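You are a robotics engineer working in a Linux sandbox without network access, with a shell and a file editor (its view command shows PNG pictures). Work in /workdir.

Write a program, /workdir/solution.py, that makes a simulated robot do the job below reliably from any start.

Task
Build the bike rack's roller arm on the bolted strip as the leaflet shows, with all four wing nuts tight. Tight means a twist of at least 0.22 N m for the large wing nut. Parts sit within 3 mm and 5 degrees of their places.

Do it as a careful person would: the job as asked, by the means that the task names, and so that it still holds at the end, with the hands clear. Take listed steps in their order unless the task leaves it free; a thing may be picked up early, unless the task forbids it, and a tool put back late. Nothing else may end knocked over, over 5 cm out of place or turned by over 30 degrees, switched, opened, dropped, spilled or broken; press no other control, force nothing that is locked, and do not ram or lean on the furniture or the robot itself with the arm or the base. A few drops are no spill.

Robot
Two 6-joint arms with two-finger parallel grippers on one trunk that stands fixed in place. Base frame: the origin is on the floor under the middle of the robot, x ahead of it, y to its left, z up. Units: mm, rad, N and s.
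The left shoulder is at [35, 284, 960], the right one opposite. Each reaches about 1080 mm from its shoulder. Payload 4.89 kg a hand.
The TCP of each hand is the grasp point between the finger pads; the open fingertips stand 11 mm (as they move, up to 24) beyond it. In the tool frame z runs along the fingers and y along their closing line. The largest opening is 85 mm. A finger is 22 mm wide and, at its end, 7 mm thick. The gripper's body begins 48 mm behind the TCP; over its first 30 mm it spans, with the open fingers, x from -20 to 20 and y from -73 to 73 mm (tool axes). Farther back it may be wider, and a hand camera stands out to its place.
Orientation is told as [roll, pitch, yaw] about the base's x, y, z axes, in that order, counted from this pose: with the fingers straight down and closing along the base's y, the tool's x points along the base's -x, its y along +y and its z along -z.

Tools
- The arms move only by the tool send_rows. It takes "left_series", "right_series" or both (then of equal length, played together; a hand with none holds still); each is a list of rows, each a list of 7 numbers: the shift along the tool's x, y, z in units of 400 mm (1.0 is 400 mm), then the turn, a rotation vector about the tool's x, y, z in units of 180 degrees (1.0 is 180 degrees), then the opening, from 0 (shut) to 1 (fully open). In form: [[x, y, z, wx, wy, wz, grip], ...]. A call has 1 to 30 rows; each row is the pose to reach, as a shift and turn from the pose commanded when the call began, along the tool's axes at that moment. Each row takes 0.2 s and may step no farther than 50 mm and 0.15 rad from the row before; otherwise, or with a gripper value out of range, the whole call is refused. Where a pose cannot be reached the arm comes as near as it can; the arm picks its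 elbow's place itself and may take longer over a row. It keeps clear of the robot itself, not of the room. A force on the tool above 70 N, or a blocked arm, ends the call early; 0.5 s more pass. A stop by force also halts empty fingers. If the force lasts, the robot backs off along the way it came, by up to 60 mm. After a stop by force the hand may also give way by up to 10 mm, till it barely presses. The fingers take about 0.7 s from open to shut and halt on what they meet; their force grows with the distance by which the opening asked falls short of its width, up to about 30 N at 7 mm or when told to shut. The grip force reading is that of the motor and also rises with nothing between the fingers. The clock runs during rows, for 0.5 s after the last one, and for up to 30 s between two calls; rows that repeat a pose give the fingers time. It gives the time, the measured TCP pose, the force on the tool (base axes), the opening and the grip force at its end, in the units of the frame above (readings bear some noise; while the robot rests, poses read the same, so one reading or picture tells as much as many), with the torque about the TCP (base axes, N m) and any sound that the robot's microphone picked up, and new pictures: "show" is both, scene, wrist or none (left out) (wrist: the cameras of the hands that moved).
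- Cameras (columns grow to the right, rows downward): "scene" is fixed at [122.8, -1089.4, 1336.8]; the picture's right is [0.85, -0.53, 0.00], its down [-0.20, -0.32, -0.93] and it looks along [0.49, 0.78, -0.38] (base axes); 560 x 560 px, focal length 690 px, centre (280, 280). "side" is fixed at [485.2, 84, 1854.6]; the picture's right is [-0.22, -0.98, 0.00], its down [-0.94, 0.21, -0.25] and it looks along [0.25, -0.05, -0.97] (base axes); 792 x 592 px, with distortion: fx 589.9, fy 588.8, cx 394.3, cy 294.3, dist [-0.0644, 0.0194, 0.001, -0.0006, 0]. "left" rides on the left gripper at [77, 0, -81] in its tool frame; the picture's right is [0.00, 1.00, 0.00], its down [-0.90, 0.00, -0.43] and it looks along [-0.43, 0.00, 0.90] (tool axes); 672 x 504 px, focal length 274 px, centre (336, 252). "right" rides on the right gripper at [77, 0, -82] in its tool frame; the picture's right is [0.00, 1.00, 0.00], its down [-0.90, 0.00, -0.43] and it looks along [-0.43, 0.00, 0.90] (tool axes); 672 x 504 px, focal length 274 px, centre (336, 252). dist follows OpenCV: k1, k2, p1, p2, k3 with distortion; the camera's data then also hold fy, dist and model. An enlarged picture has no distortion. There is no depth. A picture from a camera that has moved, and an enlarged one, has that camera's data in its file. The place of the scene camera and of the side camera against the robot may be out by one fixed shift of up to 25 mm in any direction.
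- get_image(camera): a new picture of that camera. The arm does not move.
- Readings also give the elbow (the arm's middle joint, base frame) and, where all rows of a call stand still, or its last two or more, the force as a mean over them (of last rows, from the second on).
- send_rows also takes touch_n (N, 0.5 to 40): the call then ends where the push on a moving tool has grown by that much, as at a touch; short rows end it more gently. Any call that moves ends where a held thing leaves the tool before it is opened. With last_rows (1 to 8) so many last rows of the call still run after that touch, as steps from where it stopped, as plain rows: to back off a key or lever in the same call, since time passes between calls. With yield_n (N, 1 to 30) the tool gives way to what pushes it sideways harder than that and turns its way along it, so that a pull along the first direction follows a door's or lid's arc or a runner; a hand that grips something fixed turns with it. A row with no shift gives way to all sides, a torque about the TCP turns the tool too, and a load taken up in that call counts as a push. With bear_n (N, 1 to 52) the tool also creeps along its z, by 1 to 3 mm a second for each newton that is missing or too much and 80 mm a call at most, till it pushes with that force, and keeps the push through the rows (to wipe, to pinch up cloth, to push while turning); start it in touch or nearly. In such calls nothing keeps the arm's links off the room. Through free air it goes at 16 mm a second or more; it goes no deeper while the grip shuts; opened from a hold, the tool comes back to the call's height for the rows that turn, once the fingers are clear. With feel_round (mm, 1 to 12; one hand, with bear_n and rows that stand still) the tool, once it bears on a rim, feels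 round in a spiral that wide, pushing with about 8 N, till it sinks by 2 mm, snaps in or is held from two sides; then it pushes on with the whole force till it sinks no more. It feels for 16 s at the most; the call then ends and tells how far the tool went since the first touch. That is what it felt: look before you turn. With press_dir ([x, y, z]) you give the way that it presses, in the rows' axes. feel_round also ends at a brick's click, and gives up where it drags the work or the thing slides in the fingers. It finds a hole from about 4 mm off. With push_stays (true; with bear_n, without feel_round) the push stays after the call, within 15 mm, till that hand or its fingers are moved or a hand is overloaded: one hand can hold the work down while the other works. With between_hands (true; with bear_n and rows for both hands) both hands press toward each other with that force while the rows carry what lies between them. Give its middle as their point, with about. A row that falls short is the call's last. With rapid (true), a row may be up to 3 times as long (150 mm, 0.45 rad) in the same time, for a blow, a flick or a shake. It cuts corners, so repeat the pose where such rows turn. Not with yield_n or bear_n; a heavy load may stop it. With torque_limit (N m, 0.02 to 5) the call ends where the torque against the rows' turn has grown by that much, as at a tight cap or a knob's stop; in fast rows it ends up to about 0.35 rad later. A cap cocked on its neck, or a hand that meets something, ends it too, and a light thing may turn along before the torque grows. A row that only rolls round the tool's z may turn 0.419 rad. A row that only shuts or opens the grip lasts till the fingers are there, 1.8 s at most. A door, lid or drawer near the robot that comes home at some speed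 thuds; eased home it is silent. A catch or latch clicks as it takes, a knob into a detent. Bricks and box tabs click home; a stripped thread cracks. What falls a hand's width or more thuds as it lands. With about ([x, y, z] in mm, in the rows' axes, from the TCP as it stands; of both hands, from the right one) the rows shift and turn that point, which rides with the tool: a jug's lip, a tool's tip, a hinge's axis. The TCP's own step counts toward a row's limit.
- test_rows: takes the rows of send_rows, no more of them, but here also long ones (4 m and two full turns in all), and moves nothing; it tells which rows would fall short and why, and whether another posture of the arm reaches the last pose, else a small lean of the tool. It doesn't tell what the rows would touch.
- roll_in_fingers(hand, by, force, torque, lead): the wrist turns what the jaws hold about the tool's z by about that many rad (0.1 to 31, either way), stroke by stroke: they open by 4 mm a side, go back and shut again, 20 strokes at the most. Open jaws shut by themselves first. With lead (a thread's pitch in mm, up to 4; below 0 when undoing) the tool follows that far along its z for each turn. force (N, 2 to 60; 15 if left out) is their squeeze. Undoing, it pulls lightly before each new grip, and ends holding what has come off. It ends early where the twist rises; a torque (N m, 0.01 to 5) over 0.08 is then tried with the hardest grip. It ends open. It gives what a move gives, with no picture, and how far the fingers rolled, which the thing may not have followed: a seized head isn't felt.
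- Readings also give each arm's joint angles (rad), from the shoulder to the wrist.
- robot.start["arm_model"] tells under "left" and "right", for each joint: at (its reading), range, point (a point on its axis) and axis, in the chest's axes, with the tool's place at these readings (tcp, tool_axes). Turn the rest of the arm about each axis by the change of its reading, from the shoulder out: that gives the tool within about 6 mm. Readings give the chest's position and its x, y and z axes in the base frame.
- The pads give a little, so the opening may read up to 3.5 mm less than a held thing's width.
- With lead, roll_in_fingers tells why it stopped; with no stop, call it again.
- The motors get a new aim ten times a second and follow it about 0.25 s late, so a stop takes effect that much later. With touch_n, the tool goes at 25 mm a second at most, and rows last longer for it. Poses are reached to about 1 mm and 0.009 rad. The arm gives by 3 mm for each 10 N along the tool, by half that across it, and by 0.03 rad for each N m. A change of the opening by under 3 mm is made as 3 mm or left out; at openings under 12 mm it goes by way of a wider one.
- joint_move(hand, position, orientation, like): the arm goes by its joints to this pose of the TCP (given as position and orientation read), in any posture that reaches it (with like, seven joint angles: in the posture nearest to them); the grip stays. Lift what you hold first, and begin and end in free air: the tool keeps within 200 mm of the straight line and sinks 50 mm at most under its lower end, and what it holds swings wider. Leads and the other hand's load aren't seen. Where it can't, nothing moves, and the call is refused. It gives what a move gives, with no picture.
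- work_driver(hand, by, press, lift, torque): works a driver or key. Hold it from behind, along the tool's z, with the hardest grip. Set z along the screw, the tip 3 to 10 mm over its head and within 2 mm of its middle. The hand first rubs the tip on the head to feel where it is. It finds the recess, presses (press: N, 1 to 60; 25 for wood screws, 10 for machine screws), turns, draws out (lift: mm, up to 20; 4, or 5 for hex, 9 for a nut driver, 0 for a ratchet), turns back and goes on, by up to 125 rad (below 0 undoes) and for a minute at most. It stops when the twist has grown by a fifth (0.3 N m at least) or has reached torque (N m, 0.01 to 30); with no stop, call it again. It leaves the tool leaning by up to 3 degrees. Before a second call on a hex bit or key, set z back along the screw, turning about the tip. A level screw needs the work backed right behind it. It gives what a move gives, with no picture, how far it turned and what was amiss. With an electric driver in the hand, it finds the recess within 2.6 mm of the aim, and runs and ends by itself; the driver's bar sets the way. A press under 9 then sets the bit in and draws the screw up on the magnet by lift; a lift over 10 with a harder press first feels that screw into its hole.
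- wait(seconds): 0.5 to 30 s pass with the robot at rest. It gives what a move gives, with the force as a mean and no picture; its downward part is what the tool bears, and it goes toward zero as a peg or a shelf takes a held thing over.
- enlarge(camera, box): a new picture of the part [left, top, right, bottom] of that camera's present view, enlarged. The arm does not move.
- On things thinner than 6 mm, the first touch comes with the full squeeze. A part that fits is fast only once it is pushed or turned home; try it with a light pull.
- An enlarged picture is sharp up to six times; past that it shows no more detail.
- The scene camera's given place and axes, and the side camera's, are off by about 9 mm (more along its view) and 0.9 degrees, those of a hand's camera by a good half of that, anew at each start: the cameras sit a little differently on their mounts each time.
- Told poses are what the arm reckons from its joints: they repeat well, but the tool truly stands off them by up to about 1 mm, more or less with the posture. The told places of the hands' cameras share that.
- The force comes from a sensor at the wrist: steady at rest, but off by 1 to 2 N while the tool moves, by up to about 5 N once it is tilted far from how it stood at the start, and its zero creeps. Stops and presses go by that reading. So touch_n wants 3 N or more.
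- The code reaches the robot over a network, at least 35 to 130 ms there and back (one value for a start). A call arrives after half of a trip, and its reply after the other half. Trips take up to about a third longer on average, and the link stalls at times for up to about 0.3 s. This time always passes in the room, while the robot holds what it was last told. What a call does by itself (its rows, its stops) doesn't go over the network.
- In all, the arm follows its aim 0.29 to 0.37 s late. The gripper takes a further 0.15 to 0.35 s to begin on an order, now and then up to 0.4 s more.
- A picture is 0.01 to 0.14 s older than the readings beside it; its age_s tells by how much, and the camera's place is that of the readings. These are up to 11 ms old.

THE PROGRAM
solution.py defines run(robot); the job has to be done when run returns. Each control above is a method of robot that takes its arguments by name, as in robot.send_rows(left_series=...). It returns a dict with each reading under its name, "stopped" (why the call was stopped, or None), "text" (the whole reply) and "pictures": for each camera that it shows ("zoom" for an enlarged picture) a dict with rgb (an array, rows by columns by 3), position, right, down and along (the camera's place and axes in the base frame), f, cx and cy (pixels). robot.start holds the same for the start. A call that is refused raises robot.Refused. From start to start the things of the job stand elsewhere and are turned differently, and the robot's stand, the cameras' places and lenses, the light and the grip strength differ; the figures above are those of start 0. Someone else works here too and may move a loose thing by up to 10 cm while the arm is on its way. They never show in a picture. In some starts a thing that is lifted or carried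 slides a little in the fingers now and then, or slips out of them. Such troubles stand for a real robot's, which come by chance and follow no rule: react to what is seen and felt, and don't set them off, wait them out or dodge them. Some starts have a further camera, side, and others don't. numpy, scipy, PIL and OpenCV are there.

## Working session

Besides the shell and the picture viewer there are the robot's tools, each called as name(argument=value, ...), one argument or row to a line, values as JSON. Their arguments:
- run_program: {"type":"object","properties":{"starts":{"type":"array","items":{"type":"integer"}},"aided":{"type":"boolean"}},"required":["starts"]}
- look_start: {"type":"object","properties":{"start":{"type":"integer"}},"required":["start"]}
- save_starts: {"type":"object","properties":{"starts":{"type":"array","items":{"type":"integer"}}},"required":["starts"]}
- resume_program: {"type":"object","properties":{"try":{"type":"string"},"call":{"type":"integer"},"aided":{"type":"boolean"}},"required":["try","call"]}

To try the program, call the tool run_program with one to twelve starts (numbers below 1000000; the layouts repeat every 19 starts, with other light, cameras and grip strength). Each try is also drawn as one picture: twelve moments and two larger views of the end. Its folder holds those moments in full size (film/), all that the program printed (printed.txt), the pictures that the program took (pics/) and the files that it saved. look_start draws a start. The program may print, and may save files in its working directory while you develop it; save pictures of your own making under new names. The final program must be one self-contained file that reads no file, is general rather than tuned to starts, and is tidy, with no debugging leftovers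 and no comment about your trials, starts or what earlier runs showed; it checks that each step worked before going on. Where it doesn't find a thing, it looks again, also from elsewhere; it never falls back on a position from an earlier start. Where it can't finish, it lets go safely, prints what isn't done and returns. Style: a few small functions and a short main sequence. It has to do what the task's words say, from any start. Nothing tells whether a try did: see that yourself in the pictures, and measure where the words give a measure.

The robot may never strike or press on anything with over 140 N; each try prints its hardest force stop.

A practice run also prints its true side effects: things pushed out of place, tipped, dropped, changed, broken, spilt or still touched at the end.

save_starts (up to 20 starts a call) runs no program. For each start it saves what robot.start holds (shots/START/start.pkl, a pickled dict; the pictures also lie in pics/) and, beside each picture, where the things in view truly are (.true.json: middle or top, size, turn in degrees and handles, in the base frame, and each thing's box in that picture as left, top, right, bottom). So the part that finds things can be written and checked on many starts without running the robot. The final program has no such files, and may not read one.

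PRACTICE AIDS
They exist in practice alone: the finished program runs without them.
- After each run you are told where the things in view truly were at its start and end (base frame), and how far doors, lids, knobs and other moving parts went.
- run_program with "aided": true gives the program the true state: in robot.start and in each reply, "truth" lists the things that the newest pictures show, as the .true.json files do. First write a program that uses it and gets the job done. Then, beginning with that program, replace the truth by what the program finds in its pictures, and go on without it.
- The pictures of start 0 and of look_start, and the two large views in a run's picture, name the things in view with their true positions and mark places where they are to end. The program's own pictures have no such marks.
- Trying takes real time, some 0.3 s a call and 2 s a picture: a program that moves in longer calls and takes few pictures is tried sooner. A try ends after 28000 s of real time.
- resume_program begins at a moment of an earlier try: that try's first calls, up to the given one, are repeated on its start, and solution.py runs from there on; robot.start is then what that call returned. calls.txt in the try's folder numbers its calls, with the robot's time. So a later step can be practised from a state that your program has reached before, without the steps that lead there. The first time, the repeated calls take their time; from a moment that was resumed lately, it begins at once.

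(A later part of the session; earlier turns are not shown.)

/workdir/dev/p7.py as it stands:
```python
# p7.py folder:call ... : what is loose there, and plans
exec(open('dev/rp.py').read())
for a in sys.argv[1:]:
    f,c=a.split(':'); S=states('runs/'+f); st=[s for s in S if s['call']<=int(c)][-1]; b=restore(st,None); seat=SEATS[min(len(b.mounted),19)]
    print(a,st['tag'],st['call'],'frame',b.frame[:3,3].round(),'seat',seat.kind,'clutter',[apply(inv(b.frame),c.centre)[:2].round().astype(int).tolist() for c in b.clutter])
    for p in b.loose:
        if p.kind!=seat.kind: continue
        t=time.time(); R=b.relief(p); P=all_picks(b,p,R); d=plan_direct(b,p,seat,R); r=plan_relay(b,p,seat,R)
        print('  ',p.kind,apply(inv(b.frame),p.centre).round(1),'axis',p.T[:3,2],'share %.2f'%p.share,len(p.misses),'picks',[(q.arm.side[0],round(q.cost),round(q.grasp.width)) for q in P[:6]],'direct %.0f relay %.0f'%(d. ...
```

```bash
cd /workdir && sed -n '150,175p' runs/018_start10/log.txt | sed 's/\s\+/ /g' | cut -c1-200; grep -n -A12 "pick cover" runs/024_start113/log.txt | sed 's/\s\+/ /g' | cut -c1-200
```

```text
 208 480.3 settle 3 [-0.5 0.7 0.5] 0.49
 209 486.2 feel free left [-0.1 -0.3 1.5] F [ 0.6 -0.6 2.5] 
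 211 487.8 seated 0 0.84 d[-0.1 -0.4 0.6] a[ 0. 0. 44.7]
 211 487.8 === seat 11 cover [ 0. 91.] cpu 34
 211 487.8 pick cover right cost 146 tilt 42 twist -99 open 44 grasp 20 
 214 494.9 locate cover 26 0.86 d[-1.6 1.7 2.5] a[0.8 1. 0.4] at [99.3 0.2 19.6] r0 e90
 215 499.2 feel free left [ 0.4 -0.6 -0.5] F [ 1.4 -0.6 -0.6] 
 216 499.2 locate cover 7 0.86 d[ 0. 0.3 -0.2] a[ 0.1 -0. 0. ] at [99.3 0.5 19.4] r0 e90
 216 499.2 settle 0 [ 0.4 -0.9 -0.3] 0.18
 217 501.5 shut 39.20 F [ 1.6 -0.1 -0.6]
 217 501.5 picked True w 39.20 of 38
 219 504.4 hold True tight 0.75 broad 0.78 d[-0.1 0.4 0.2] a[ 0.3 0.1 -0.1] w 39.20
 219 504.4 bolts 0.62 d[ 0.5 -0.5 0.2] a[0. 0. 0.3] total d[ 0.1 -0.4 0.5] a[0. 0. 0.3]
 223 509.5 settle 3 [ 0.2 -0.1 -0.2] 0.26
 224 513.7 feel free left [ 0. -0.2 1.9] F [1.4 0. 2.1] 
 226 515.2 seated 0 0.84 d[-0.6 -0.6 -0.1] a[ 0.2 -0. 0.2]
 226 515.2 === seat 12 washer [141.5 106. ] cpu 37
 226 515.2 pick washer right cost 57 tilt 31 twist -68 open 34 grasp 4 
 229 521.6 locate washer 26 0.98 d[-1. 0.2 -0.2] a[-0.7 -0.1 0.3] at [ -0.7 -400.1 13.1] r-0 e90
 230 525.7 feel free left [ 0. -0.6 -0.5] F [ 0.9 -0.4 -0.4] 
 231 525.7 locate washer 7 0.96 d[ 0.2 -0.2 -0.1] a[ 0.1 0. -0.1] at [ -0.5 -400.3 13. ] r-0 e90
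 231 525.7 settle 0 [-0.2 -0.4 -0.4] 0.19
 232 527.3 shut 22.70 F [ 0.9 -0.2 -0.4]
 232 527.3 picked True w 22.70 of 24
 236 542.0 hold True tight 0.98 broad 0.98 d[-0.2 -0. 0.1] a[ 0. -0.8 0. ] w 22.70
 236 542.0 bolts 0.61 d[-0.3 -0.4 0. ] a[ 0. 0. -0.] total d[-1.1 -0.8 0.5] a[0. 0. 0.3]
161: 214 442.9 pick cover right cost 15 tilt 4 twist 78 open 52 grasp 0 
162- 217 450.0 locate cover 26 0.96 d[-0.6 -0.2 1.7] a[-0.6 0.5 -0.3] at [100.3 0.4 19.2] r-0 e90
163- 218 454.1 feel free left [-0.5 -0.3 0. ] F [ 0.1 0. -0.3] 
164- 218 454.1 settle 0 [-0.5 -0.3 0. ] 0.27
165- 219 456.1 shut 38.40 F [ 0.3 0.4 -0.1]
166- 219 456.1 picked True w 38.40 of 38
167- 221 459.5 hold True tight 0.83 broad 0.83 d[-0.2 -0.2 0.2] a[-0.1 0.1 0. ] w 38.40
168- 221 459.5 bolts 0.63 d[ 0.3 -0.2 0.4] a[-0. -0. -0.2] total d[ 0.6 -0.1 0.1] a[-0. -0. -0.]
169- 225 464.4 settle 3 [ 0. -0.3 -0.4] 0.33
170- 226 468.3 feel free left [0.4 0.9 1. ] F [-0.2 0. 0.8] 
171- 228 469.7 seated 0 0.93 d[ 0.1 -0.7 0.1] a[-0.1 0. 0.1]
172- 228 469.7 === seat 12 washer [141.5 107. ] cpu 34 16:05:00
173- 228 469.7 pick washer right cost 18 tilt 0 twist 2 open 34 grasp 0 
```

```bash
cd /workdir && export OMP_NUM_THREADS=1; for f in runs/01[5-9]*/ runs/02[0-4]*/; do [ -f $f/log.txt ] && grep -B4 -A3 "left the fingers" $f/log.txt | grep -v "SOUND\|settle" | grep "picked\|left the\|hold\|stock" | sed 's/\s\+/ /g' | cut -c1-90 | sed "s|^|$(basename $f) |"; done | head -80
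```

```text
015_start0  421 869.1 picked True w 36.60 of 37
015_start0  422 871.1 PRINT Trying again: the spacer left the fingers.
015_start0  427 873.9 stock 4.0s lacks ['nut'] clutter 12 co0.93 wa0.79 wa0.83 wa0.85 wa0.83 nu0.67 n
015_start0  433 887.3 stock 0.8s lacks ['nut'] clutter 13 co0.91 wa0.79 wa0.83 wa0.85 wa0.83 nu0.67 n
015_start0  439 898.1 stock 0.3s lacks [] clutter 16 co0.92 wa0.90 wa0.89 wa0.85 wa0.78 nu0.71 nu0.67
015_start0  574 1172.0 picked True w 39.20 of 39.40
015_start0  575 1173.3 PRINT Trying again: the nut left the fingers.
015_start0  580 1177.2 stock 3.4s lacks ['nut'] clutter 16 nu0.65 nu0.81 nu0.84 nu0.46 nu0.57
015_start0  586 1190.4 stock 0.7s lacks ['nut'] clutter 16 nu0.65 nu0.81 nu0.84 nu0.46 nu0.57
015_start0  592 1201.1 stock 0.3s lacks [] clutter 18 nu0.72 nu0.65 nu0.79 nu0.46 nu0.63
015_start0  837 1795.7 picked True w 35.90 of 34.56
015_start0  838 1797.2 PRINT Trying again: the nut left the fingers.
015_start0  843 1801.1 stock 2.1s lacks ['nut'] clutter 11 nu0.69 nu0.42 nu0.52
015_start0  849 1812.0 stock 4.4s lacks ['nut'] clutter 12 nu0.69 nu0.42 nu0.52
015_start0  855 1826.4 stock 0.2s lacks [] clutter 13 nu0.77 nu0.80/65 nu0.52
015_start0 1125 2439.9 picked True w 39.20 of 39.40
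015_start0 1127 2448.0 PRINT Trying again: the nut left the fingers.
015_start0 1134 2461.7 stock 1.6s lacks ['nut'] clutter 21 
015_start0 1140 2473.3 stock 4.8s lacks ['nut'] clutter 21 
015_start0 1146 2488.1 stock 6.8s lacks ['nut'] clutter 18 nu0.51
015_start1  495 981.4 picked True w 39.60 of 39.40
015_start1  497 989.3 PRINT Trying again: the nut left the fingers.
015_start1  502 992.9 stock 0.6s lacks [] clutter 10 nu0.68 nu0.65 nu0.54 nu0.69 nu0.79/84
015_start5  440 968.6 picked True w 32.60 of 34.68
015_start5  441 973.0 PRINT Trying again: the nut left the fingers.
015_start5  446 977.0 stock 7.8s lacks ['nut'] clutter 21 nu0.58/87 nu0.70
015_start5  452 993.9 stock 0.6s lacks ['nut'] clutter 19 nu0.58/87 nu0.70
015_start5  458 1003.1 stock 7.7s lacks ['nut'] clutter 22 nu0.59 nu0.54
015_start9  685 1296.1 picked True w 39.20 of 39.40
015_start9  688 1304.6 hold True tight 0.72 broad 0.73 d[-0. 0. 0.4] a[-0.2 0.9 0. ] w 39.20
015_start9  689 1309.8 PRINT Trying again: the nut left the fingers.
015_start9  694 1314.9 stock 3.0s lacks ['nut'] clutter 12 nu0.52 nu0.61 nu0.46
015_start9  700 1326.2 stock 0.8s lacks ['nut'] clutter 13 nu0.52 nu0.57 nu0.46
015_start9  706 1335.8 stock 3.0s lacks ['nut'] clutter 17 nu0.56 nu0.57 nu0.46
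016_start0  raise Slip(f"the {lost.kind} left the fingers")
016_start0 <run_path>.Slip: the nut left the fingers
016_start11  41 93.6 picked True w 39.20 of 39.80
016_start11  43 99.8 hold True tight 0.64 broad 0.65 d[-0.6 -0. -0.1] a[ 0.2 -1.1 0.1] w 39.20
016_start11  44 104.6 PRINT the nut left the fingers
016_start14  41 86.3 picked True w 39.20 of 39.80
016_start14  44 95.5 hold True tight 0.68 broad 0.68 d[-0. -0. -0.3] a[ 0.2 -0.8 0.3] w 39.20
016_start14  45 100.5 PRINT the nut left the fingers
016_start14  73 162.6 picked True w 39.20 of 39.80
016_start14  76 170.7 hold True tight 0.70 broad 0.70 d[-0.2 -0. -0.3] a[-0.1 -1.3 -0.1] w 39.20
016_start14  77 175.4 PRINT the nut left the fingers
017_start7  25 66.9 picked True w 40.30 of 39.80
017_start7  27 79.3 PRINT the nut left the fingers
018_start7  122 259.6 picked True w 48.50 of 50
018_start7  124 266.9 PRINT Trying again: the flange left the fingers.
018_start7  129 273.2 stock 0.8s lacks ['nut'] clutter 11 co0.93 fo0.89 wa0.90 wa0.89 wa0.86 wa0.81 n
021_start5142  630 1375.0 picked True w 40.00 of 39.80
021_start5142  632 1380.7 hold True tight 0.64 broad 0.63 d[-0.5 0. 0.2] a[ 1.2 -0.2 0.1] w 40.00
021_start5142  633 1384.3 PRINT Trying again: the nut left the fingers.
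021_start5142  638 1391.2 stock 0.6s lacks ['nut'] clutter 15 nu0.58 nu0.62 nu0.70 wa0.12/76 nu0.63
021_start5142  643 1400.6 stock 0.3s lacks [] clutter 16 nu0.66 nu0.62 nu0.70 wa0.12/76 nu0.71
021_start5142  814 1804.4 picked True w 16.80 of 16.50
021_start5142  815 1809.0 PRINT Trying again: the nut left the fingers.
021_start5142  820 1811.9 stock 0.7s lacks ['nut'] clutter 21 wa0.12/76 nu0.60 nu0.44
021_start5142  825 1825.1 stock 4.5s lacks ['nut'] clutter 23 nu0.60 nu0.48
021_start5145  641 1324.2 picked True w 22.80 of 24
021_start5145  642 1325.6 PRINT Trying again: the washer left the fingers.
021_start5145  647 1329.8 stock 3.1s lacks ['nut'] clutter 15 nu0.72 nu0.77 nu0.68 nu0.57 wa0.93
021_start5145  653 1346.6 picked True w 22.80 of 24
021_start5145  654 1350.7 PRINT Trying again: the washer left the fingers.
021_start5145  659 1353.5 stock 4.1s lacks ['washer', 'nut'] clutter 16 nu0.72 nu0.77 nu0.68 nu0.57
021_start96  570 1214.7 picked True w 40.00 of 39.80
021_start96  571 1218.7 PRINT Trying again: the nut left the fingers.
021_start96  576 1221.5 stock 0.5s lacks [] clutter 18 nu0.72
021_start97  89 196.5 picked True w 34.80 of 34.50
021_start97  90 198.4 PRINT Trying again: the roller left the fingers.
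021_start97  95 201.0 stock 1.4s lacks ['nut'] clutter 12 co0.92 fo0.85 wa0.90 wa0.89 wa0.86 wa0.80 fl
021_start97  134 288.8 picked True w 49.90 of 50
021_start97  135 292.2 PRINT Trying again: the flange left the fingers.
021_start97  141 303.3 stock 1.4s lacks ['nut'] clutter 13 co0.92 fo0.85 wa0.90 wa0.89 wa0.86 wa0.80 n
023_start1  78 155.4 picked True w 22.80 of 24
023_start1  79 158.4 RES E FAIL the washer left the fingers
023_start1  86 164.2 stock 0.8s lacks [] clutter 12 co0.90 fo0.76 wa0.89 wa0.86 wa0.82 ro0.81 ro0.82 
023_start13  90 189.1 picked True w 22.90 of 24
023_start13  91 190.8 RES C FAIL the washer left the fingers
023_start13  98 197.0 stock 0.9s lacks [] clutter 17 co0.91 fo0.76 wa0.90 wa0.86 wa0.80 ro0.93/9 ro0.7
```

```bash
cd /workdir && export OMP_NUM_THREADS=1; python3 dev/sum.py runs/024_start5016 runs/024_start5019 runs/024_start5021 runs/024_start5033 runs/024_start5020 | grep "runs\|<"
```

```text
runs/024_start5016 * * 
8fo@149/339 Lfot0 l.78 l.78 w+0.0 h.76 b.76 <DROP fork [-32. 0. 130.]#159> * odd- * odd- * odd- * odd- * odd- * odd- * odd- * odd- * odd- <no fork can be taken.#211> * odd- * odd- * odd- * odd- * odd- * odd- * odd- * odd- <no fork can be taken.#259> * odd- * odd- * odd- * odd- * odd- * odd- * odd- * odd- <no fork can be taken.#307> <FAILED no fork could be put on#307> <Not done: no fork could be put on. Sti#307> END
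runs/024_start5019 * * 
1fl@31/70 Rflt2 l.73 l.76 w-0.9 <DROP flange [-49. 5. 150.]#40> * Rflt2 l.68 l.79 w-0.3 h.81 b.82 T48.4 T48.5 s.88 
3ro@78/175 Rrot0 l.72 l.71 w+0.3 <DROP roller [19. -136. 168.]#87> * odd+ Rrot45 l.50 replan Rrot45 l.48 T13.7 <something is in way of roller.#100> * odd+ Rrot15 l.59 l.60 w+0.3 h.86 b.82 T76.5 T76.3 s.91 
9sp@208/465 Rspt0 l.12 <spacer gone.#213> * Rspt1 l.83 l.85 w-0.1 h.79 b.87 s.81 
10sp@233/515 Rspt3 l.87 l.86 w+0.7 <DROP spacer [80. -381. 161.]#240> * Rspt60 l.83 l.81 w-0.1 h.88 b.81 s.89 
11co@262/573 Lcot0 l.96 w+0.0 h.81 b.73 <DROP cover [-0. -0. 130.]#272> * odd- * odd- * odd- * odd- * odd- * odd- * odd- * odd- * odd- <no cover can be taken.#325> * odd- * odd- * odd- * odd- * odd- * odd- * odd- * odd- <no cover can be taken.#372> * odd- * odd- * odd- * odd- * odd- * odd- * odd- * odd- <no cover can be taken.#420> <FAILED no cover could be put on#420> <Not done: no cover could be put on. St#420> END
runs/024_start5021 * * 
3ro@83/196 Lrot1 l.62 l.63 w-0.1 <DROP roller [-9. 124. 175.]#92> * Lrot0 l.60 l.66 w+0.4 h.72 b.81 s.70 
8fo@179/386 Lfot0 l.77 l.73 w+0.0 <DROP fork [-35. 56. 156.]#187> * odd- * odd- * odd- * odd- * odd- * odd- * odd- * odd- * odd- <no fork can be taken.#235> * odd- * odd- * odd- * odd- * odd- * odd- * odd- * odd- <no fork can be taken.#283> * odd- * odd- * odd- * odd- * odd- * odd- * odd- * odd- <no fork can be taken.#331> <FAILED no fork could be put on#331> <Not done: no fork could be put on. Sti#331> END
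runs/024_start5033 * * 
1fl@30/81 Rflt2 l.74 l.78 w-0.9 <DROP flange [15. -157. 149.]#38> * Rflt10 l.76 l.60 w-1.1 h.83 b.88 s.85 
8fo@154/332 Lfot24 l.85 l.72 w+0.5 <DROP fork [-74. 11. 145.]#162> * <no fork can be taken.#169> * <no fork can be taken.#174> * <no fork can be taken.#179> <FAILED no fork could be put on#179> <Not done: no fork could be put on. Sti#179> END
runs/024_start5020 * * 
1fl@31/77 Rflt15 l.65 l.58 w-0.9 h.85 b.91 <DROP flange [1. -142. 126.]#43> * Rflt8 l.31 <flange gone.#51> * Lflt15 l.65 l.70 w-1.7 h.92 b.84 s.87 
3ro@92/211 Rrot1 l.68 l.71 w-1.3 <roller left fingers.#101> * Rrot1 l.69 l.67 w-0.1 h.63 b.78 s.68 
6sp@160/369 Rspt48R l.87 l.83 w-0.2 <DROP spacer [-197. -122. 168.]#167> * odd- * odd- * odd- * odd- * odd+ Rspt0 l.08 <spacer gone.#197> * odd- * odd- * odd- * odd+ Rspt0 l.82 l.79 w-0.2 h.40! b.83 h.70 b.78 T80.3 T80.4 T80.6 T80.6 T80.4 T80.3 T80.7 T80.5 T80.5 T80.5 h.70 b.84 T79.9 T80. T79.8 T79.8 T80. T79.5 T79.9 T79.9 T79.7 T79.7 h.69 b.78 T80.2 T80.3 T80.4 T80.3 T80.3 T80.4 T80.3 T80.5 T80.2 T80.3 h.71 b.80 T80.4 T80.2 T80.3 T80.5 T80.3 T80. T80.5 T80.2 T80.5 T80.3 h.72 b.79 <spacer does not go down its bolt.#299> h.66! h.82 T4. l.82 * odd+ Rspt0 l.77 l.82 w-0.2 h.80 b.83 s.63 
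8fo@352/766 Lfot0 l.77 l.77 w+0.0 <fork left fingers.#360> * <no fork can be taken.#365> * Lfot1 l.83 l.82 w+0.0 h.84 b.68 s.83 
10sp@403/879 <no spacer can be taken.#403> * odd- * odd- * odd- * odd+ Rspt59 l.53 replan Rspt14R l.24 <spacer gone.#434> * odd+ * odd+ Rspt59 l.73 replan Lspt56 l.27 <spacer gone.#452> * odd- * odd+ Rspt59 l.54 replan Rspt14R l.54 replan Rspt10R l.27 <spacer gone.#474> * odd+ Rspt60 l.53 replan Rspt14R l.28 <spacer gone.#486> * odd+ Lspt5R l.43 <spacer gone.#495> * odd- * odd+ Rspt59 l.71 replan Rspt15R l.61 replan Rspt13R l.25 <spacer gone.#517> * odd+ Rspt60 l.73 replan Rspt15R l.55 replan Rspt75 l.54 replan Rspt3R l.64 replan Rspt29 l.60 replan Rspt20 l.25 <spacer gone.#543> <FAILED no spacer could be put on#543> <Not done: no spacer could be put on. S#543> END
```

```bash
cd /workdir && export OMP_NUM_THREADS=1; cat dev/v5.py dev/v2.py; ls runs/024_start5016/film; cat tmp/sheet.py; for s in 5016 5019 5021 5033; do grep "stock" runs/024_start$s/log.txt | tail -26 | head -1 | cut -c1-100; done
```

```text
# v5.py folder:call ... wide views with loose parts drawn
exec(open('dev/rp.py').read())
ims=[]
for a in sys.argv[1:]:
    f,c=a.split(':'); folder='runs/'+f; S=states(folder); c=int(c)
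    st=[s for s in S if s['call']==c and s['tag'] in('stock','odd')][-1]
    nxt=S[[id(s) for s in S].index(id(st))+1]
    b=restore(nxt,None); b0=restore(st,None); arm=min(b0.arms,key=lambda a:norm((a.T@a.eye-st['view'])[:3,3]))
    v=wide(folder,c,st['view'],arm)
    im=draw(v,[(p.shape,p.T) for p in b.loose]); im=cv2.resize(im,(800,600),interpolation=cv2.INTER_AREA); ims.append(label(im,a))
sheet(ims,2 if len(ims)>1 else 1)
# v2.py folder:call[p] ... : draw looks with fits from several runs
exec(open('dev/rp.py').read())
ims=[]
for a in sys.argv[1:]:
    f,c=a.split(':'); folder='runs/'+f; S=states(folder); plain=c.endswith('p'); c=int(c.rstrip('p'))
    st=[s for s in S if s['call']==c and 'view' in s and s['tag']!='stock'][-1]
    b,arm,v=scene(folder,st); items=[]
    if st['tag']=='locate': p=b.loose[st['index']]; items=[(p.shape,p.T)]
    elif st['tag']=='seated': items=[(SEATS[min(st['mounted'],19)].shape,st['found'])]
    else:
        items=[(arm.load.shape,arm.T@arm.held)]
        if st['tag']=='bolts': items.append((bolt_tips(bolts_of(SEATS[st['mounted']])),b.strip))
    im=draw(v,[] if plain else items); im=cv2.resize(im,(448,336),interpolation=cv2.INTER_AREA); ims.append(label(im,f"{a} {st['tag']}"))
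sheet(ims,3 if len(ims)>4 or len(ims)==3 else 2)
00_0s.png
01_55s.png
02_79s.png
03_108s.png
04_145s.png
05_187s.png
06_253s.png
07_325s.png
08_417s.png
09_541s.png
10_714s.png
11_900s.png
import sys,glob,cv2,numpy as np,os
# usage: sheet.py out cols width files...
out,cols,w=sys.argv[1],int(sys.argv[2]),int(sys.argv[3])
ims=[]
for f in sys.argv[4:]:
    im=cv2.imread(f); h=w*3//4
    s=min(w/im.shape[1],h/im.shape[0]); im=cv2.resize(im,None,fx=s,fy=s,interpolation=cv2.INTER_AREA)
    c=np.zeros((h,w,3),np.uint8); c[:im.shape[0],:im.shape[1]]=im[:h,:w]
    cv2.putText(c,os.path.basename(f)[:-4],(4,16),0,0.5,(255,0,255),1); ims.append(c)
while len(ims)%cols: ims.append(np.zeros_like(ims[0]))
cv2.imwrite(out,np.vstack([np.hstack(ims[i:i+cols]) for i in range(0,len(ims),cols)]))
  14   19.8 stock 23.0s lacks [] clutter 10 co0.91 fo0.79 wa0.91 wa0.89 wa0.86 wa0.79 ro0.82 ro0.84 
 245  533.5 stock 1.4s lacks [] clutter 14 co0.86 wa0.91 wa0.92 wa0.97 wa0.97 nu0.79 nu0.71 nu0.64 n
  97  220.7 stock 0.9s lacks [] clutter 10 co0.92 fo0.84 wa0.90 wa0.89 wa0.87 wa0.80 fl0.77 fl0.71 n
  14   17.6 stock 5.8s lacks ['spacer', 'nut'] clutter 0 co0.92 fo0.81 wa0.60 wa0.60 wa0.60 wa0.60 r
```

```bash
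cd /workdir && export OMP_NUM_THREADS=1; grep -A3 "DROP fork\|DROP cover" runs/024_start{5016,5019,5021,5033}/log.txt | grep stock | cut -c1-60; python3 dev/v5.py 024_start5016:164 024_start5019:277 024_start5021:192 024_start5033:167; grep -n "def sheet" -A8 dev/off.py
```

```text
runs/024_start5016/log.txt- 164  372.0 stock 3.6s lacks ['fo
runs/024_start5019/log.txt- 278  611.4 stock 3.2s lacks ['co
runs/024_start5021/log.txt- 192  413.4 stock 1.8s lacks ['fo
runs/024_start5033/log.txt- 169  370.8 stock 2.1s lacks [] c
23:def sheet(ims,cols,out='tmp/s1.png'):
24-    ims=list(ims)
25-    while len(ims)%cols: ims.append(np.zeros_like(ims[0]))
26-    cv2.imwrite(out,np.vstack([np.hstack(ims[i:i+cols]) for i in range(0,len(ims),cols)]))
27-def label(im,t,y=14):
28-    cv2.putText(im,t,(3,y),0,0.45,(0,0,0),3); cv2.putText(im,t,(3,y),0,0.45,(0,255,255),1); return im
29-COVER={0:(920,-15),1:(870,-165),2:(820,-165),3:(820,-65),4:(920,-15),5:(770,-65),6:(770,-65),7:(920,-15),8:(920,35),9:(820,-115),10:(970,-15),11:(870,-15),12:(870,-65),13:(820,-15),14:(920,-165),15:(820,-15),16:(920,-115),17:(920,-165),18:(870,-115)}
30-HAVE=[0,1,2,3,4,5,7,8,9,10,11,13,14,15,17,18]
31-def getlog(n): return pickle.load(open(glob.glob(f'/workdir/runs/01[01]_start{n}/log.pkl')[0],'rb'))Traceback (most recent call last):
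  File "/workdir/dev/v5.py", line 6, in <module>
    st=[s for s in S if s['call']==c and s['tag'] in('stock','odd')][-1]
       ~~~~~~~~~~~~~~~~~~~~~~~~~~~~~~~~~~~~~~~~~~~~~~~~~~~~~~~~~~~~~^^^^
IndexError: list index out of range
```

```bash
cd /workdir && export OMP_NUM_THREADS=1; python3 dev/v5.py 024_start5016:164 024_start5019:278 024_start5021:192 024_start5033:169
```

```text
(no output)
```

View /workdir/tmp/s1.png

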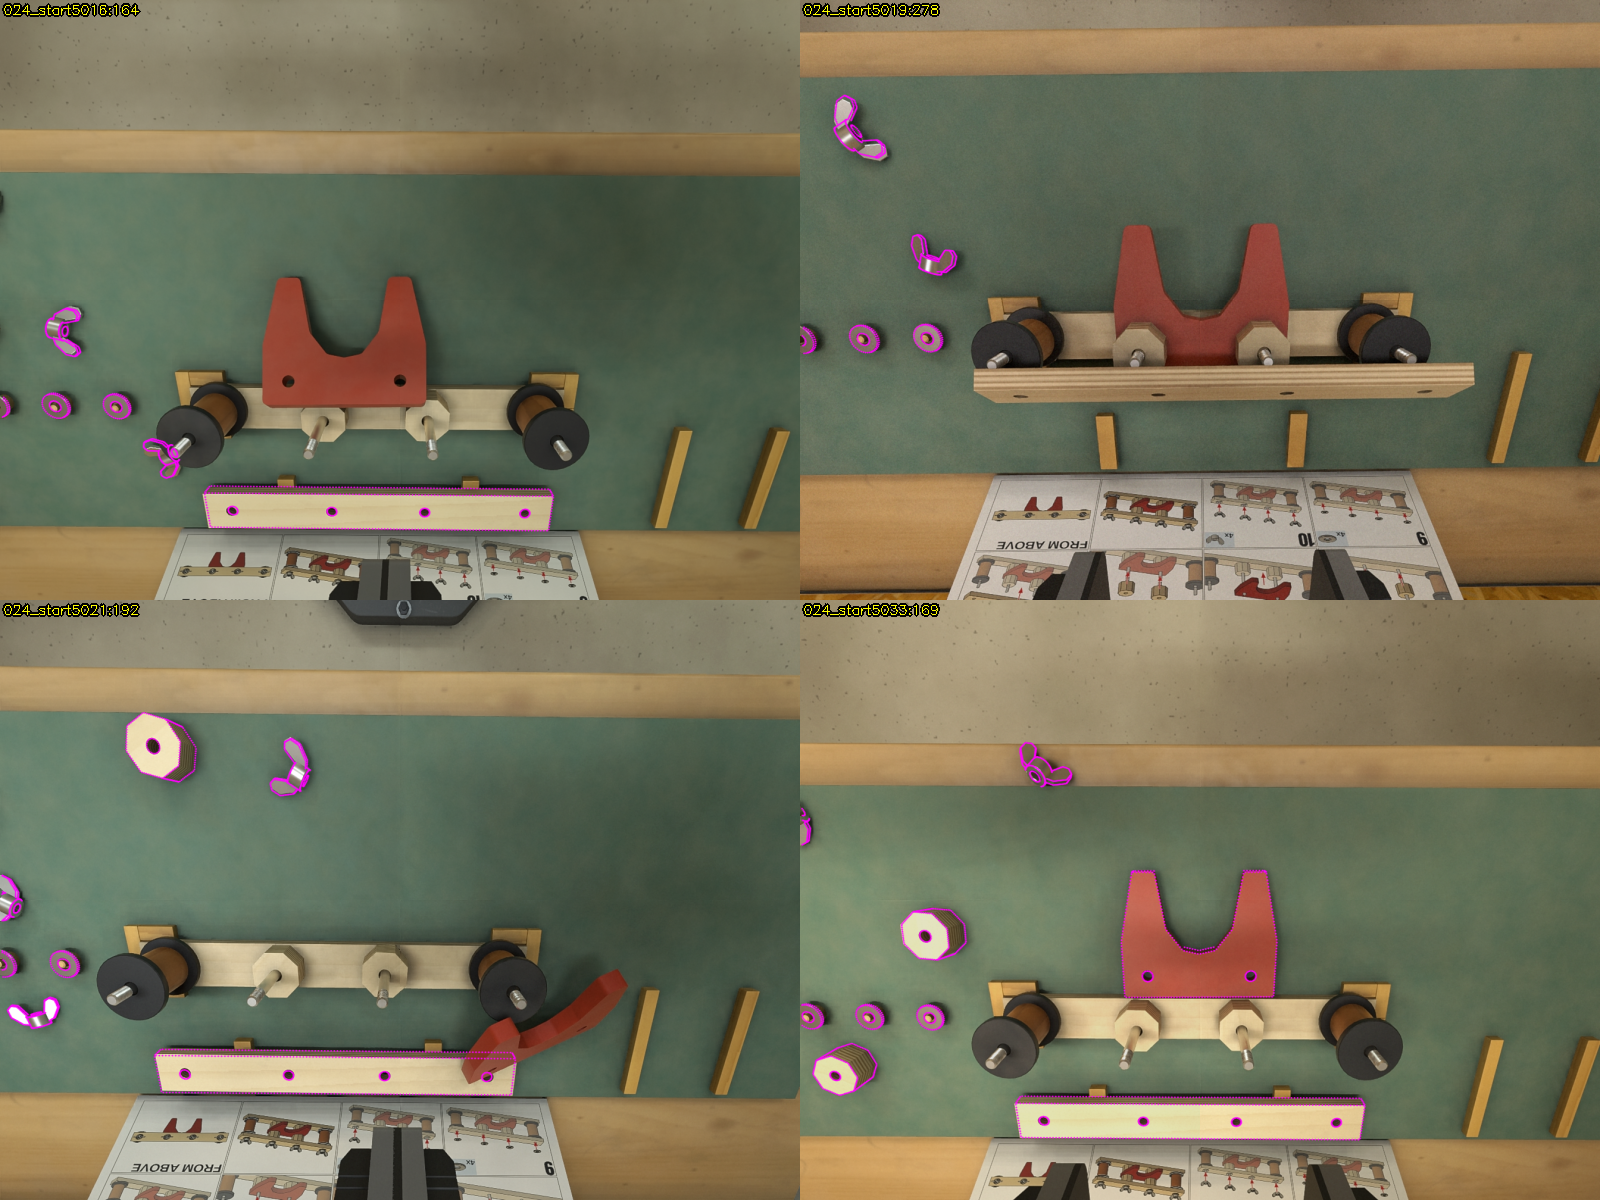

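```bash
cd /workdir && export OMP_NUM_THREADS=1; python3 dev/sum.py runs/024_start5017 runs/024_start5023 runs/024_start5025 | grep "runs\|<"; python3 dev/p7.py 024_start5023:574; cat src/2_edges.py
```

```text
runs/024_start5017 * * 
3ro@67/148 Rrot1 l.70 l.63 w-0.1 <roller left fingers.#75> * Rrot1 l.71 l.67 w-1.4 <DROP roller [-119. 139. 175.]#90> * Rrot1 l.72 l.69 w+0.2 h.65 b.75 T2.5 s.69 
5fl@132/284 Rflt2 l.70 l.77 w+0.0 <DROP flange [21. -163. 141.]#141> * Rflt32 l.69 replan Rflt18 l.75 replan Rflt15 l.72 l.74 w-0.9 h.78 b.74 T14.9 s.87 
7sp@185/391 Rspt0 l.86 l.82 w-0.3 <DROP spacer [21. -39. 153.]#192> * Rspt16R l.81 l.20 <spacer gone.#202> * Rspt23R l.83 l.85 w+0.3 h.82 T4.3 l.88 Rspt0 l.85 l.86 w-0.3 h.87 b.83 s.79 
9sp@251/529 Rspt0 l.88 l.87 w-0.3 <DROP spacer [36. -74. 160.]#260> * Rspt0 l.87 l.86 w-0.3 h.82 b.79 s.86 
10sp@280/587 Rspt6 l.81 l.80 w+0.3 <DROP spacer [58. -176. 169.]#289> * Rspt44 l.96 l.93 w+0.6 h.63 b.80 s.93 
12wa@325/679 Rwat0 l.77 l.79 w-0.8 h.72 b.38 h.71 b.78 T6. T6. T6. T6. T6. T6.2 T6. T6.3 T5.9 T6.2 h.74 b.82 <DROP washer [0. 142. 124.]#355> s.36@None s.57@8.00 <missed washer.#361> * odd+ Lwat5 l.71 T2.7 <missed washer.#374> * <FELL INTO PLACE#379> 
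14wa@395/800 Rwat0 l.72 l.79 w-0.1 <DROP washer [4. -132. 149.]#403> * odd- * odd- * odd- * odd+ * odd- * odd+ * odd- * odd- * odd- Rwat5 l.88 replan Rwat1 l.87 l.72 w-0.4 h.80 b.85 T10.6 T10.6 T10.5 T10.5 T10.7 s.83 
15wa@473/908 <no washer can be taken.#473> * odd- * odd- * odd- * odd- * odd- * odd- * odd- * odd+ Rwat9 l.74 replan Rwat3 l.86 T1.7 <missed washer.#529> * Rwat13 l.65 <missed washer.#542> * Rwat8 l.76 <missed washer.#556> * Rwat32 l.98 <missed washer.#569> * Rwat16 l.83 <missed washer.#582> * Rwat4 l.75 <missed washer.#595> * Rwat33 l.86 replan Rwat34 l.63 T2.9 <missed washer.#612> <FAILED no washer could be put on#612> <Not done: no washer could be put on. S#612> END
runs/024_start5023 * * 
1fl@31/86 Lflt7 l.83 l.83 w-1.5 <DROP flange [-125. 453. 157.]#40> * Lflt14 l.78 replan Lflt4 l.83 l.83 w-0.5 h.77 b.81 s.85 
3ro@78/186 Rrot0 l.11 <roller gone.#83> * Rrot15 l.64 replan Rrot16 l.61 l.69 w+0.1 <DROP roller [-29. -49. 176.]#103> * Rrot60 l.56 l.67 w+0.1 h.83 b.82 s.80 
10sp@227/516 Rspt0 l.85 l.86 w+0.0 <DROP spacer [23. -63. 160.]#234> * Rspt44 l.91 l.89 w+0.3 h.93 b.78 s.94 
14wa@302/660 Rwat15 l.75 l.81 w-1.2 <DROP washer [5. -141. 151.]#309> * Rwat15 l.83 replan Rwat30 l.98 l.98 w-1.2 h.95 b.87 s.98 
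15wa@332/712 Rwat15 l.88 l.82 T1.9 w-1.2 <washer left fingers.#340> * Rwat0 l.84 l.81 T2.8 w+0.1 <DROP washer [-1. -166. 146.]#354> * Rwat0 l.85 T2.9 w-0.2 h.82 b.87 s.86 
16nu@376/799 Rnut15R40L l.77r-18e-1 l.77 T2.1 w+0.1 h.57 T5.1 l.72r-0e90 Rnut0 l.69r1e89 l.71 w+0.3 <DROP nut [-6. 51. 156.]#403> * Rnut18R40L l.75r21e8 l.56 T2.5 w+0.5 h.35! h.56 l.73r-0e90 Rnut0 l.69r1e89 l.72 w+0.3 h.77 b.69 
19nu@556/1219 <no nut can be taken.#556> * <no nut can be taken.#562> * <no nut can be taken.#567> * <no nut can be taken.#572> <FAILED no nut could be put on#572> <Not done: no nut could be put on. Stil#572> END
runs/024_start5025 * * 
3ro@65/140 Rrot1 l.71 l.67 w-0.8 <DROP roller [-83. 81. 174.]#74> * Lrot60 l.57 l.51 w+0.3 h.75 b.78 s.82 
5fl@112/240 Rflt2 l.68 l.71 w-0.1 <DROP flange [22. -120. 146.]#121> * odd+ Rflt2 l.76 l.70 w-0.7 h.80 b.82 T14.7 s.84 
13wa@253/544 Rwat1 l.70 l.79 w-0.5 <DROP washer [4. -115. 152.]#261> * Rwat1 l.72 l.80 w+0.0 h.74 b.80 s.81 
15wa@295/612 Rwat50 l.74 l.73 <missed washer.#303> * Rwat56 l.78 l.81 w+0.0 <DROP washer [7. -176. 152.]#316> * Rwat47 l.73 l.69 <missed washer.#329> * Rwat53 l.76 l.82 w+0.0 h.79 b.80 s.87 
18nu@438/904 Rnut14R40L l.72r-18e-0 l.73 T2.2 w+0.2 h.61 T4.3 l.73r-0e90 Rnut0 l.67r1e89 l.75 w+0.2 <DROP nut [-77. -268. 156.]#464> * odd- * odd- * Rnut0 l.69r-1e89 replan Rnut1 l.05r-1e89 <nut gone.#485> * odd- * odd- * odd- * odd- * odd- * odd- * odd- * odd- * odd- Rnut0 l.70r1e89 l.71 w+0.2 h.68 b.60 T3. 
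19nu@560/1308 Rnut17R l.79r19e1 l.84 w-0.5 h.73 T4. l.83r18e1 Rnut14R40L l.70r18e0 l.72 T2.1 w+0.2 h.52! h.65 T1.4 l.73r-0e90 Rnut0 l.73r1e89 l.72 w+0.2 h.74 b.73 <The roller arm is built and its wing n#621> END
024_start5023:574 stock 572 frame [818. -13. 750.] seat nut clutter [[133, -639], [160, -612], [28, -594], [-110, -537], [-74, -543], [-8, -558], [157, -612], [58, -564], [172, -588], [130, -573], [85, -549], [-83, -534], [-8, -555], [88, -543], [82, 204], [82, -51]]
   nut [-44.2  -9.5  10.8] axis [0.01 0.01 1.  ] share 0.65 0 picks [] direct inf relay inf 0.2s
# ---------------------------------------------------------------- shapes

def ring(radius, n=40, at=(0, 0)):
    a = (np.arange(n) + 0.5) * 2 * np.pi / n
    return np.c_[np.cos(a), np.sin(a)] * radius + at


def rectangle(dx, dy, at=(0, 0)):
    return np.array([[dx, -dy], [dx, dy], [-dx, dy], [-dx, -dy]], float) + at


def outward(outline):
    """An anticlockwise outline in the plane z = 0, and the normals of its sides."""
    flat = np.c_[outline, np.zeros(len(outline))]
    return flat, unit(np.cross(np.roll(flat, -1, 0) - flat, Z))


class Solid:
    """A convex body."""

    def __init__(self, corners, normals):
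        self.corners, self.normals, self.offsets = corners, normals, (corners @ normals.T).max(0)
        self.centre = corners.mean(0)
        self.radius = norm(corners - self.centre, axis=1).max()

    def at(self, T):
        return Solid(apply(T, self.corners), self.normals @ T[:3, :3].T)

    def hides(self, points, eye, margin):
        """Which points lie behind the body, grown by margin, as seen from eye."""
        rate, room = (eye - points) @ self.normals.T, self.offsets + margin - points @ self.normals.T
        t = room / np.where(abs(rate) < 1e-9, 1e-9, rate)
        return np.where(rate < 0, t, 0).max(1).clip(0) < np.where(rate >= 0, t, 1).min(1)


def prism(outline, z0, z1):
    flat, normals = outward(outline)
    return Solid(np.vstack([flat + z0 * Z, flat + z1 * Z]), np.vstack([normals, Z, -Z]))


def box(xs, ys, zs):
    return prism(rectangle(np.ptp(xs) / 2, np.ptp(ys) / 2, (np.mean(xs), np.mean(ys))), *zs)


class Shape:
    """A body made of prisms: points along its edges, and its convex pieces."""

    def __init__(self, step=1.5):
        self.step, self.solids = step, []
        self.edges = np.zeros((0, 13))  # point, stretch of edge, both faces' normals, seen only in outline

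    def edge(self, a, b, n1, n2, T=np.eye(4), smooth=False):
        n = max(1, round(norm(b - a) / self.step))
        points = apply(T, a + (b - a) * (np.arange(n)[:, None] + 0.5) / n)
        rest = np.r_[T[:3, :3] @ (b - a) / n, T[:3, :3] @ n1, T[:3, :3] @ n2, smooth]
        self.edges = np.vstack([self.edges, np.c_[points, np.tile(rest, (n, 1))]])

    def add(self, outline, z0, z1, T=np.eye(4), pieces=None, bevel=0.0):
        flat, normals = outward(outline)
        top, bottom = (z1 - bevel) * Z, (z0 + bevel) * Z
        for a, b, n, before in zip(flat, np.roll(flat, -1, 0), normals, np.roll(normals, 1, 0)):
            self.edge(a + top, b + top, n, Z, T)
            self.edge(a + bottom, b + bottom, n, -Z, T)
            self.edge(a + bottom, a + top, n, before, T, smooth=True)
        self.solids += [prism(piece, z0, z1).at(T) for piece in pieces or [outline]]
        return self

    def drill(self, radius, z0, z1, places=((0, 0),)):
        for place in places:
            rim = outward(ring(radius, 24, place))[0]
            for a, b in zip(rim, np.roll(rim, -1, 0)):
                self.edge(a + z1 * Z, b + z1 * Z, Z, Z)
                self.edge(a + z0 * Z, b + z0 * Z, -Z, -Z)
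        return self

    def at(self, T):
        return [solid.at(T) for solid in self.solids]

    @cached_property
    def points(self):
        return self.edges[::1 + len(self.edges) // 400, :3]

    @cached_property
    def centre(self):
        return (self.edges[:, :3].min(0) + self.edges[:, :3].max(0)) / 2


# ---------------------------------------------------------------- fitting shapes to pictures

class View:
    """A picture with its camera's pose; screens are the solids known to stand in the way."""

    def __init__(self, picture, T, screens=()):
        self.T, self.screens, self.rgb = T, list(screens), np.asarray(picture["rgb"])[..., :3]
        self.f, self.centre = picture["f"], np.array([picture["cx"], picture["cy"]]) - 0.5
        self.size = np.array(self.rgb.shape[1::-1])
        self.light = cv2.GaussianBlur((self.rgb.astype(np.float32) / 255) ** 2.2, (0, 0), 0.8)
        self.tone = np.sqrt(255 * self.light ** (1 / 2.2) + 8)

    def behind(self, screens, T=None):
        """The same picture with further screens, or as if taken from another pose."""
        view = copy.copy(self)
        view.screens, view.T = self.screens + screens, self.T if T is None else T
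        return view

    def project(self, points):
        q = apply(inv(self.T), points)
        return q[..., :2] / np.maximum(q[..., 2:], 1) * self.f + self.centre

    def inside(self, uv, border=3):
        return ((uv > border) & (uv < self.size - 1 - border)).all(-1)

    def screened(self, points):
        hidden, eye = ~self.inside(self.project(points)), self.T[:3, 3]
        if self.screens:
            towards = np.array([solid.centre for solid in self.screens]) - eye
            grazing = (towards ** 2).sum(1) - np.array([solid.radius + 1 for solid in self.screens]) ** 2
            near = (unit(points - eye) @ towards.T > np.sqrt(grazing.clip(0))).any(0) | (grazing < 0)
            for solid in itertools.compress(self.screens, near):
                hidden |= solid.hides(points, eye, 1.0)
        return hidden

    def visible_edges(self, shape, T):
        """The shape's edge points that can be seen: the points, their pixels, normals and weights.

        The weights add up to 1 if nothing stands in the way."""
        eye, e = apply(inv(T), self.T[:3, 3]), shape.edges
        front1, front2 = (((eye - e[:, :3]) * e[:, k:k + 3]).sum(1) > 0 for k in (6, 9))
        e = e[np.where(e[:, 12] > 0, front1 ^ front2, front1 | front2)]
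        if len(shape.solids) > 1:
            e = e[~np.any([solid.hides(e[:, :3], eye, -0.25) for solid in shape.solids], 0)]
        points = apply(T, e[:, :3])
        uv, seen = self.project(points), ~self.screened(points)
        along = self.project(apply(T, e[:, :3] + 0.1 * e[:, 3:6])) - uv + 1e-9
        length = norm(along, axis=1)
        return e[seen, :3], uv[seen], unit(along[seen, ::-1]) * [1, -1], length[seen] / length.sum()

    def find_edges(self, uv, normal, span):
        """For each edge point the best edge in the picture within span (pixels), and its clearness."""
        s = np.arange(-int(span) - 2, int(span) + 3)
        line = uv[:, None] + s[None, :, None] * normal[:, None]
        profile = sum(sample(self.light, line + k * normal[:, None, ::-1] * [1, -1]) for k in (-2, 0, 2)) / 3
        profile *= 3.6 * (profile.mean(1, keepdims=True) + 0.003) ** -0.77
        slope = norm(profile[:, 2:] - profile[:, :-2], axis=2)
        left, mid, right, s = slope[:, :-2], slope[:, 1:-1], slope[:, 2:], s[2:-2]
        clear = np.where((mid >= left) & (mid > right), mid ** 2 / (mid ** 2 + 0.5 ** 2), 0)
        best = (clear * np.exp(-(s / span) ** 2)).argmax(1)
        a, b, c, clear = (v[np.arange(len(best)), best] for v in (left, mid, right, clear))
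        offset = s[best] + np.clip(0.5 * (c - a) / np.maximum(2 * b - a - c, 1e-6), -0.5, 0.5)
        return uv + offset[:, None] * normal, clear

    def top_view(self, image, frame, xs, ys):
        """The image laid on the frame's plane z = 0, and where it has any content."""
        uv = self.project(apply(frame, np.stack(np.broadcast_arrays(xs[:, None], ys[None], 0.0), -1)))
        return sample(image, uv), self.inside(uv)


def sample(image, uv):
    uv = uv.astype(np.float32)
    return cv2.remap(image, uv[..., 0], uv[..., 1], cv2.INTER_LINEAR, borderMode=cv2.BORDER_REPLICATE)


def fit(shape, T, view, slack, axes=np.eye(3), least=0.0, all_round=False):
    """Fit a shape's pose to a view; it may shift (3 x mm) and turn (3 x degrees) by about slack along the axes.

    Gives the pose and the share of the edges in view (of at least so much of all) that the picture bears out.
    With all_round, that share is low unless edges of every direction are borne out."""
    sigma, x = np.r_[slack[:3], np.radians(slack[3:])] + 1e-6, np.zeros(6)
    steps, centre = np.diag([0.1] * 3 + [0.002] * 3), apply(T, shape.centre)
    scale = view.f / max(apply(inv(view.T), centre)[2], 30)

    def nudged(by):
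        R = turn(axes @ by[3:])
        return pose(centre + axes @ by[:3] - R @ centre, R) @ T

    for reach in (3, 2, 1.2, 0.7, 0.5):
        points, uv, normal, weight = view.visible_edges(shape, nudged(x))
        if len(points) < 15:
            return T, 0.0
        found, clear = view.find_edges(uv, normal, max(reach * scale, 1.5))
        e, *moved = (((view.project(apply(nudged(at), points)) - found) * normal).sum(1) / scale
                     for at in (x, *(x + steps)))
        J, dx = (np.array(moved) - e).T / steps.sum(0), np.zeros(6)
        for width in (1, 0.5, 0.3):
            w = clear * weight / weight.mean() / (1 + ((e + J @ dx) / (width * reach)) ** 2) ** 2 / (0.5 * reach) ** 2
            dx = -np.linalg.solve(J.T * w @ J + np.diag(sigma ** -2), J.T * w @ e + x / sigma ** 2)
        x += dx
    support = clear * np.exp(-0.5 * ((e + J @ dx) / max(0.35, 0.9 / scale)) ** 2)
    facing = weight * (ring(1, 24) @ normal.T) ** 4 + 1e-9
    weakest = (facing @ support / facing.sum(1)).min() if all_round else 1
    return nudged(x), min(weight @ support / max(weight.sum(), least), weakest + 0.25)


def search(shape, guesses, view, radius, keep):
    """Slide each guessed pose sideways by up to radius (mm); gives the poses that match the picture best."""
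    camera, outline = inv(view.T), apply(guesses[0], shape.points)
    scale = view.f / max(apply(camera, outline.mean(0))[2], 30)
    pixels, margin = view.project(outline), 1.3 * scale * (radius + 25)
    low = np.clip(pixels.min(0) - margin, 0, view.size - 20).astype(int)
    high = np.clip(pixels.max(0) + margin, low + 20, view.size).astype(int)
    step = 1.3 if radius < 12 else 2.0
    k = min(1.0, 2 / step / scale)
    tone = cv2.resize(view.tone[low[1]:high[1], low[0]:high[0]], None, fx=k, fy=k, interpolation=cv2.INTER_AREA)
    tone = cv2.GaussianBlur(tone, (0, 0), 0.6)
    g = (cv2.Sobel(tone, cv2.CV_32F, 1, 0) + 1j * cv2.Sobel(tone, cv2.CV_32F, 0, 1)) / 4
    field = (g * g).sum(2) / ((abs(g) ** 2).sum(2) + 0.7 ** 2)  # the edges' doubled directions
    field = cv2.GaussianBlur(np.dstack([field.real, field.imag]).astype(np.float32), (0, 0), 1.2)
    ticks = np.arange(-(radius // step), radius // step + 1) * step
    shifts = np.array([(x, y, 0) for x in ticks for y in ticks if np.hypot(x, y) <= radius + 0.6])
    ranked = []
    for T in guesses:
        points, _, normal, length = view.visible_edges(shape, T)
        if len(points) < 15:
            continue
        some = np.searchsorted(length.cumsum(), np.linspace(0.005, 0.995, 50 + len(points) // 8) * length.sum())
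        doubled = (normal[some] @ [1, 1j]) ** 2
        weight = np.exp(3 * (doubled[:, None] / doubled).real).sum(1) ** -0.5  # rare directions count more
        q = (apply(camera @ T, points[some]) + (shifts @ camera[:3, :3].T)[:, None]).astype(np.float32)
        seen = sample(field, (q[..., :2] / q[..., 2:] * view.f + view.centre - low + 0.5) * k - 0.5)
        match = (seen[..., 0] * doubled.real + seen[..., 1] * doubled.imag) @ weight / weight.sum()
        ranked.append((match.max(), shifted(T, shifts[match.argmax()])))
    return [T for _, T in sorted(ranked, key=lambda entry: -entry[0])[:keep]]


def best_fit(shape, guesses, view, radius, slack, keep=3, **options):
    fits = [fit(shape, T, view, slack, **options) for T in search(shape, guesses, view, radius, keep)]
    return max(fits, key=lambda entry: entry[1], default=(guesses[0], 0.0))
```

```bash
cd /workdir && ls runs/024_start5020; sed -n '357,361p' runs/024_start5020/calls.txt | cut -c1-400; for f in runs/018_start7 runs/02[1-4]*; do [ -f $f/log.txt ] && grep "left the fingers" $f/log.txt | awk -v f=$f '{print f, $1, $2, $7, $8}'; done
```

```text
calls.txt
film
film.png
log.txt
pics
printed.txt
solution.py
states.pkl
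357 784.3 s send_rows
358 784.4 s enlarge
359 786.9 s send_rows
360 789.1 s send_rows
361 793.9 s send_rows
runs/018_start7 124 266.9 flange left
runs/021_start5142 633 1384.3 nut left
runs/021_start5142 815 1809.0 nut left
runs/021_start5145 642 1325.6 washer left
runs/021_start5145 654 1350.7 washer left
runs/021_start96 571 1218.7 nut left
runs/021_start97 90 198.4 roller left
runs/021_start97 135 292.2 flange left
runs/023_start1 79 158.4 washer left
runs/023_start13 91 190.8 washer left
runs/023_start13 152 301.3 washer left
runs/024_start108 446 1005.1 nut left
runs/024_start108 569 1303.1 nut left
runs/024_start5017 75 161.2 roller left
runs/024_start5020 101 233.7 roller left
runs/024_start5020 360 789.1 fork left
runs/024_start5023 340 727.9 washer left
```

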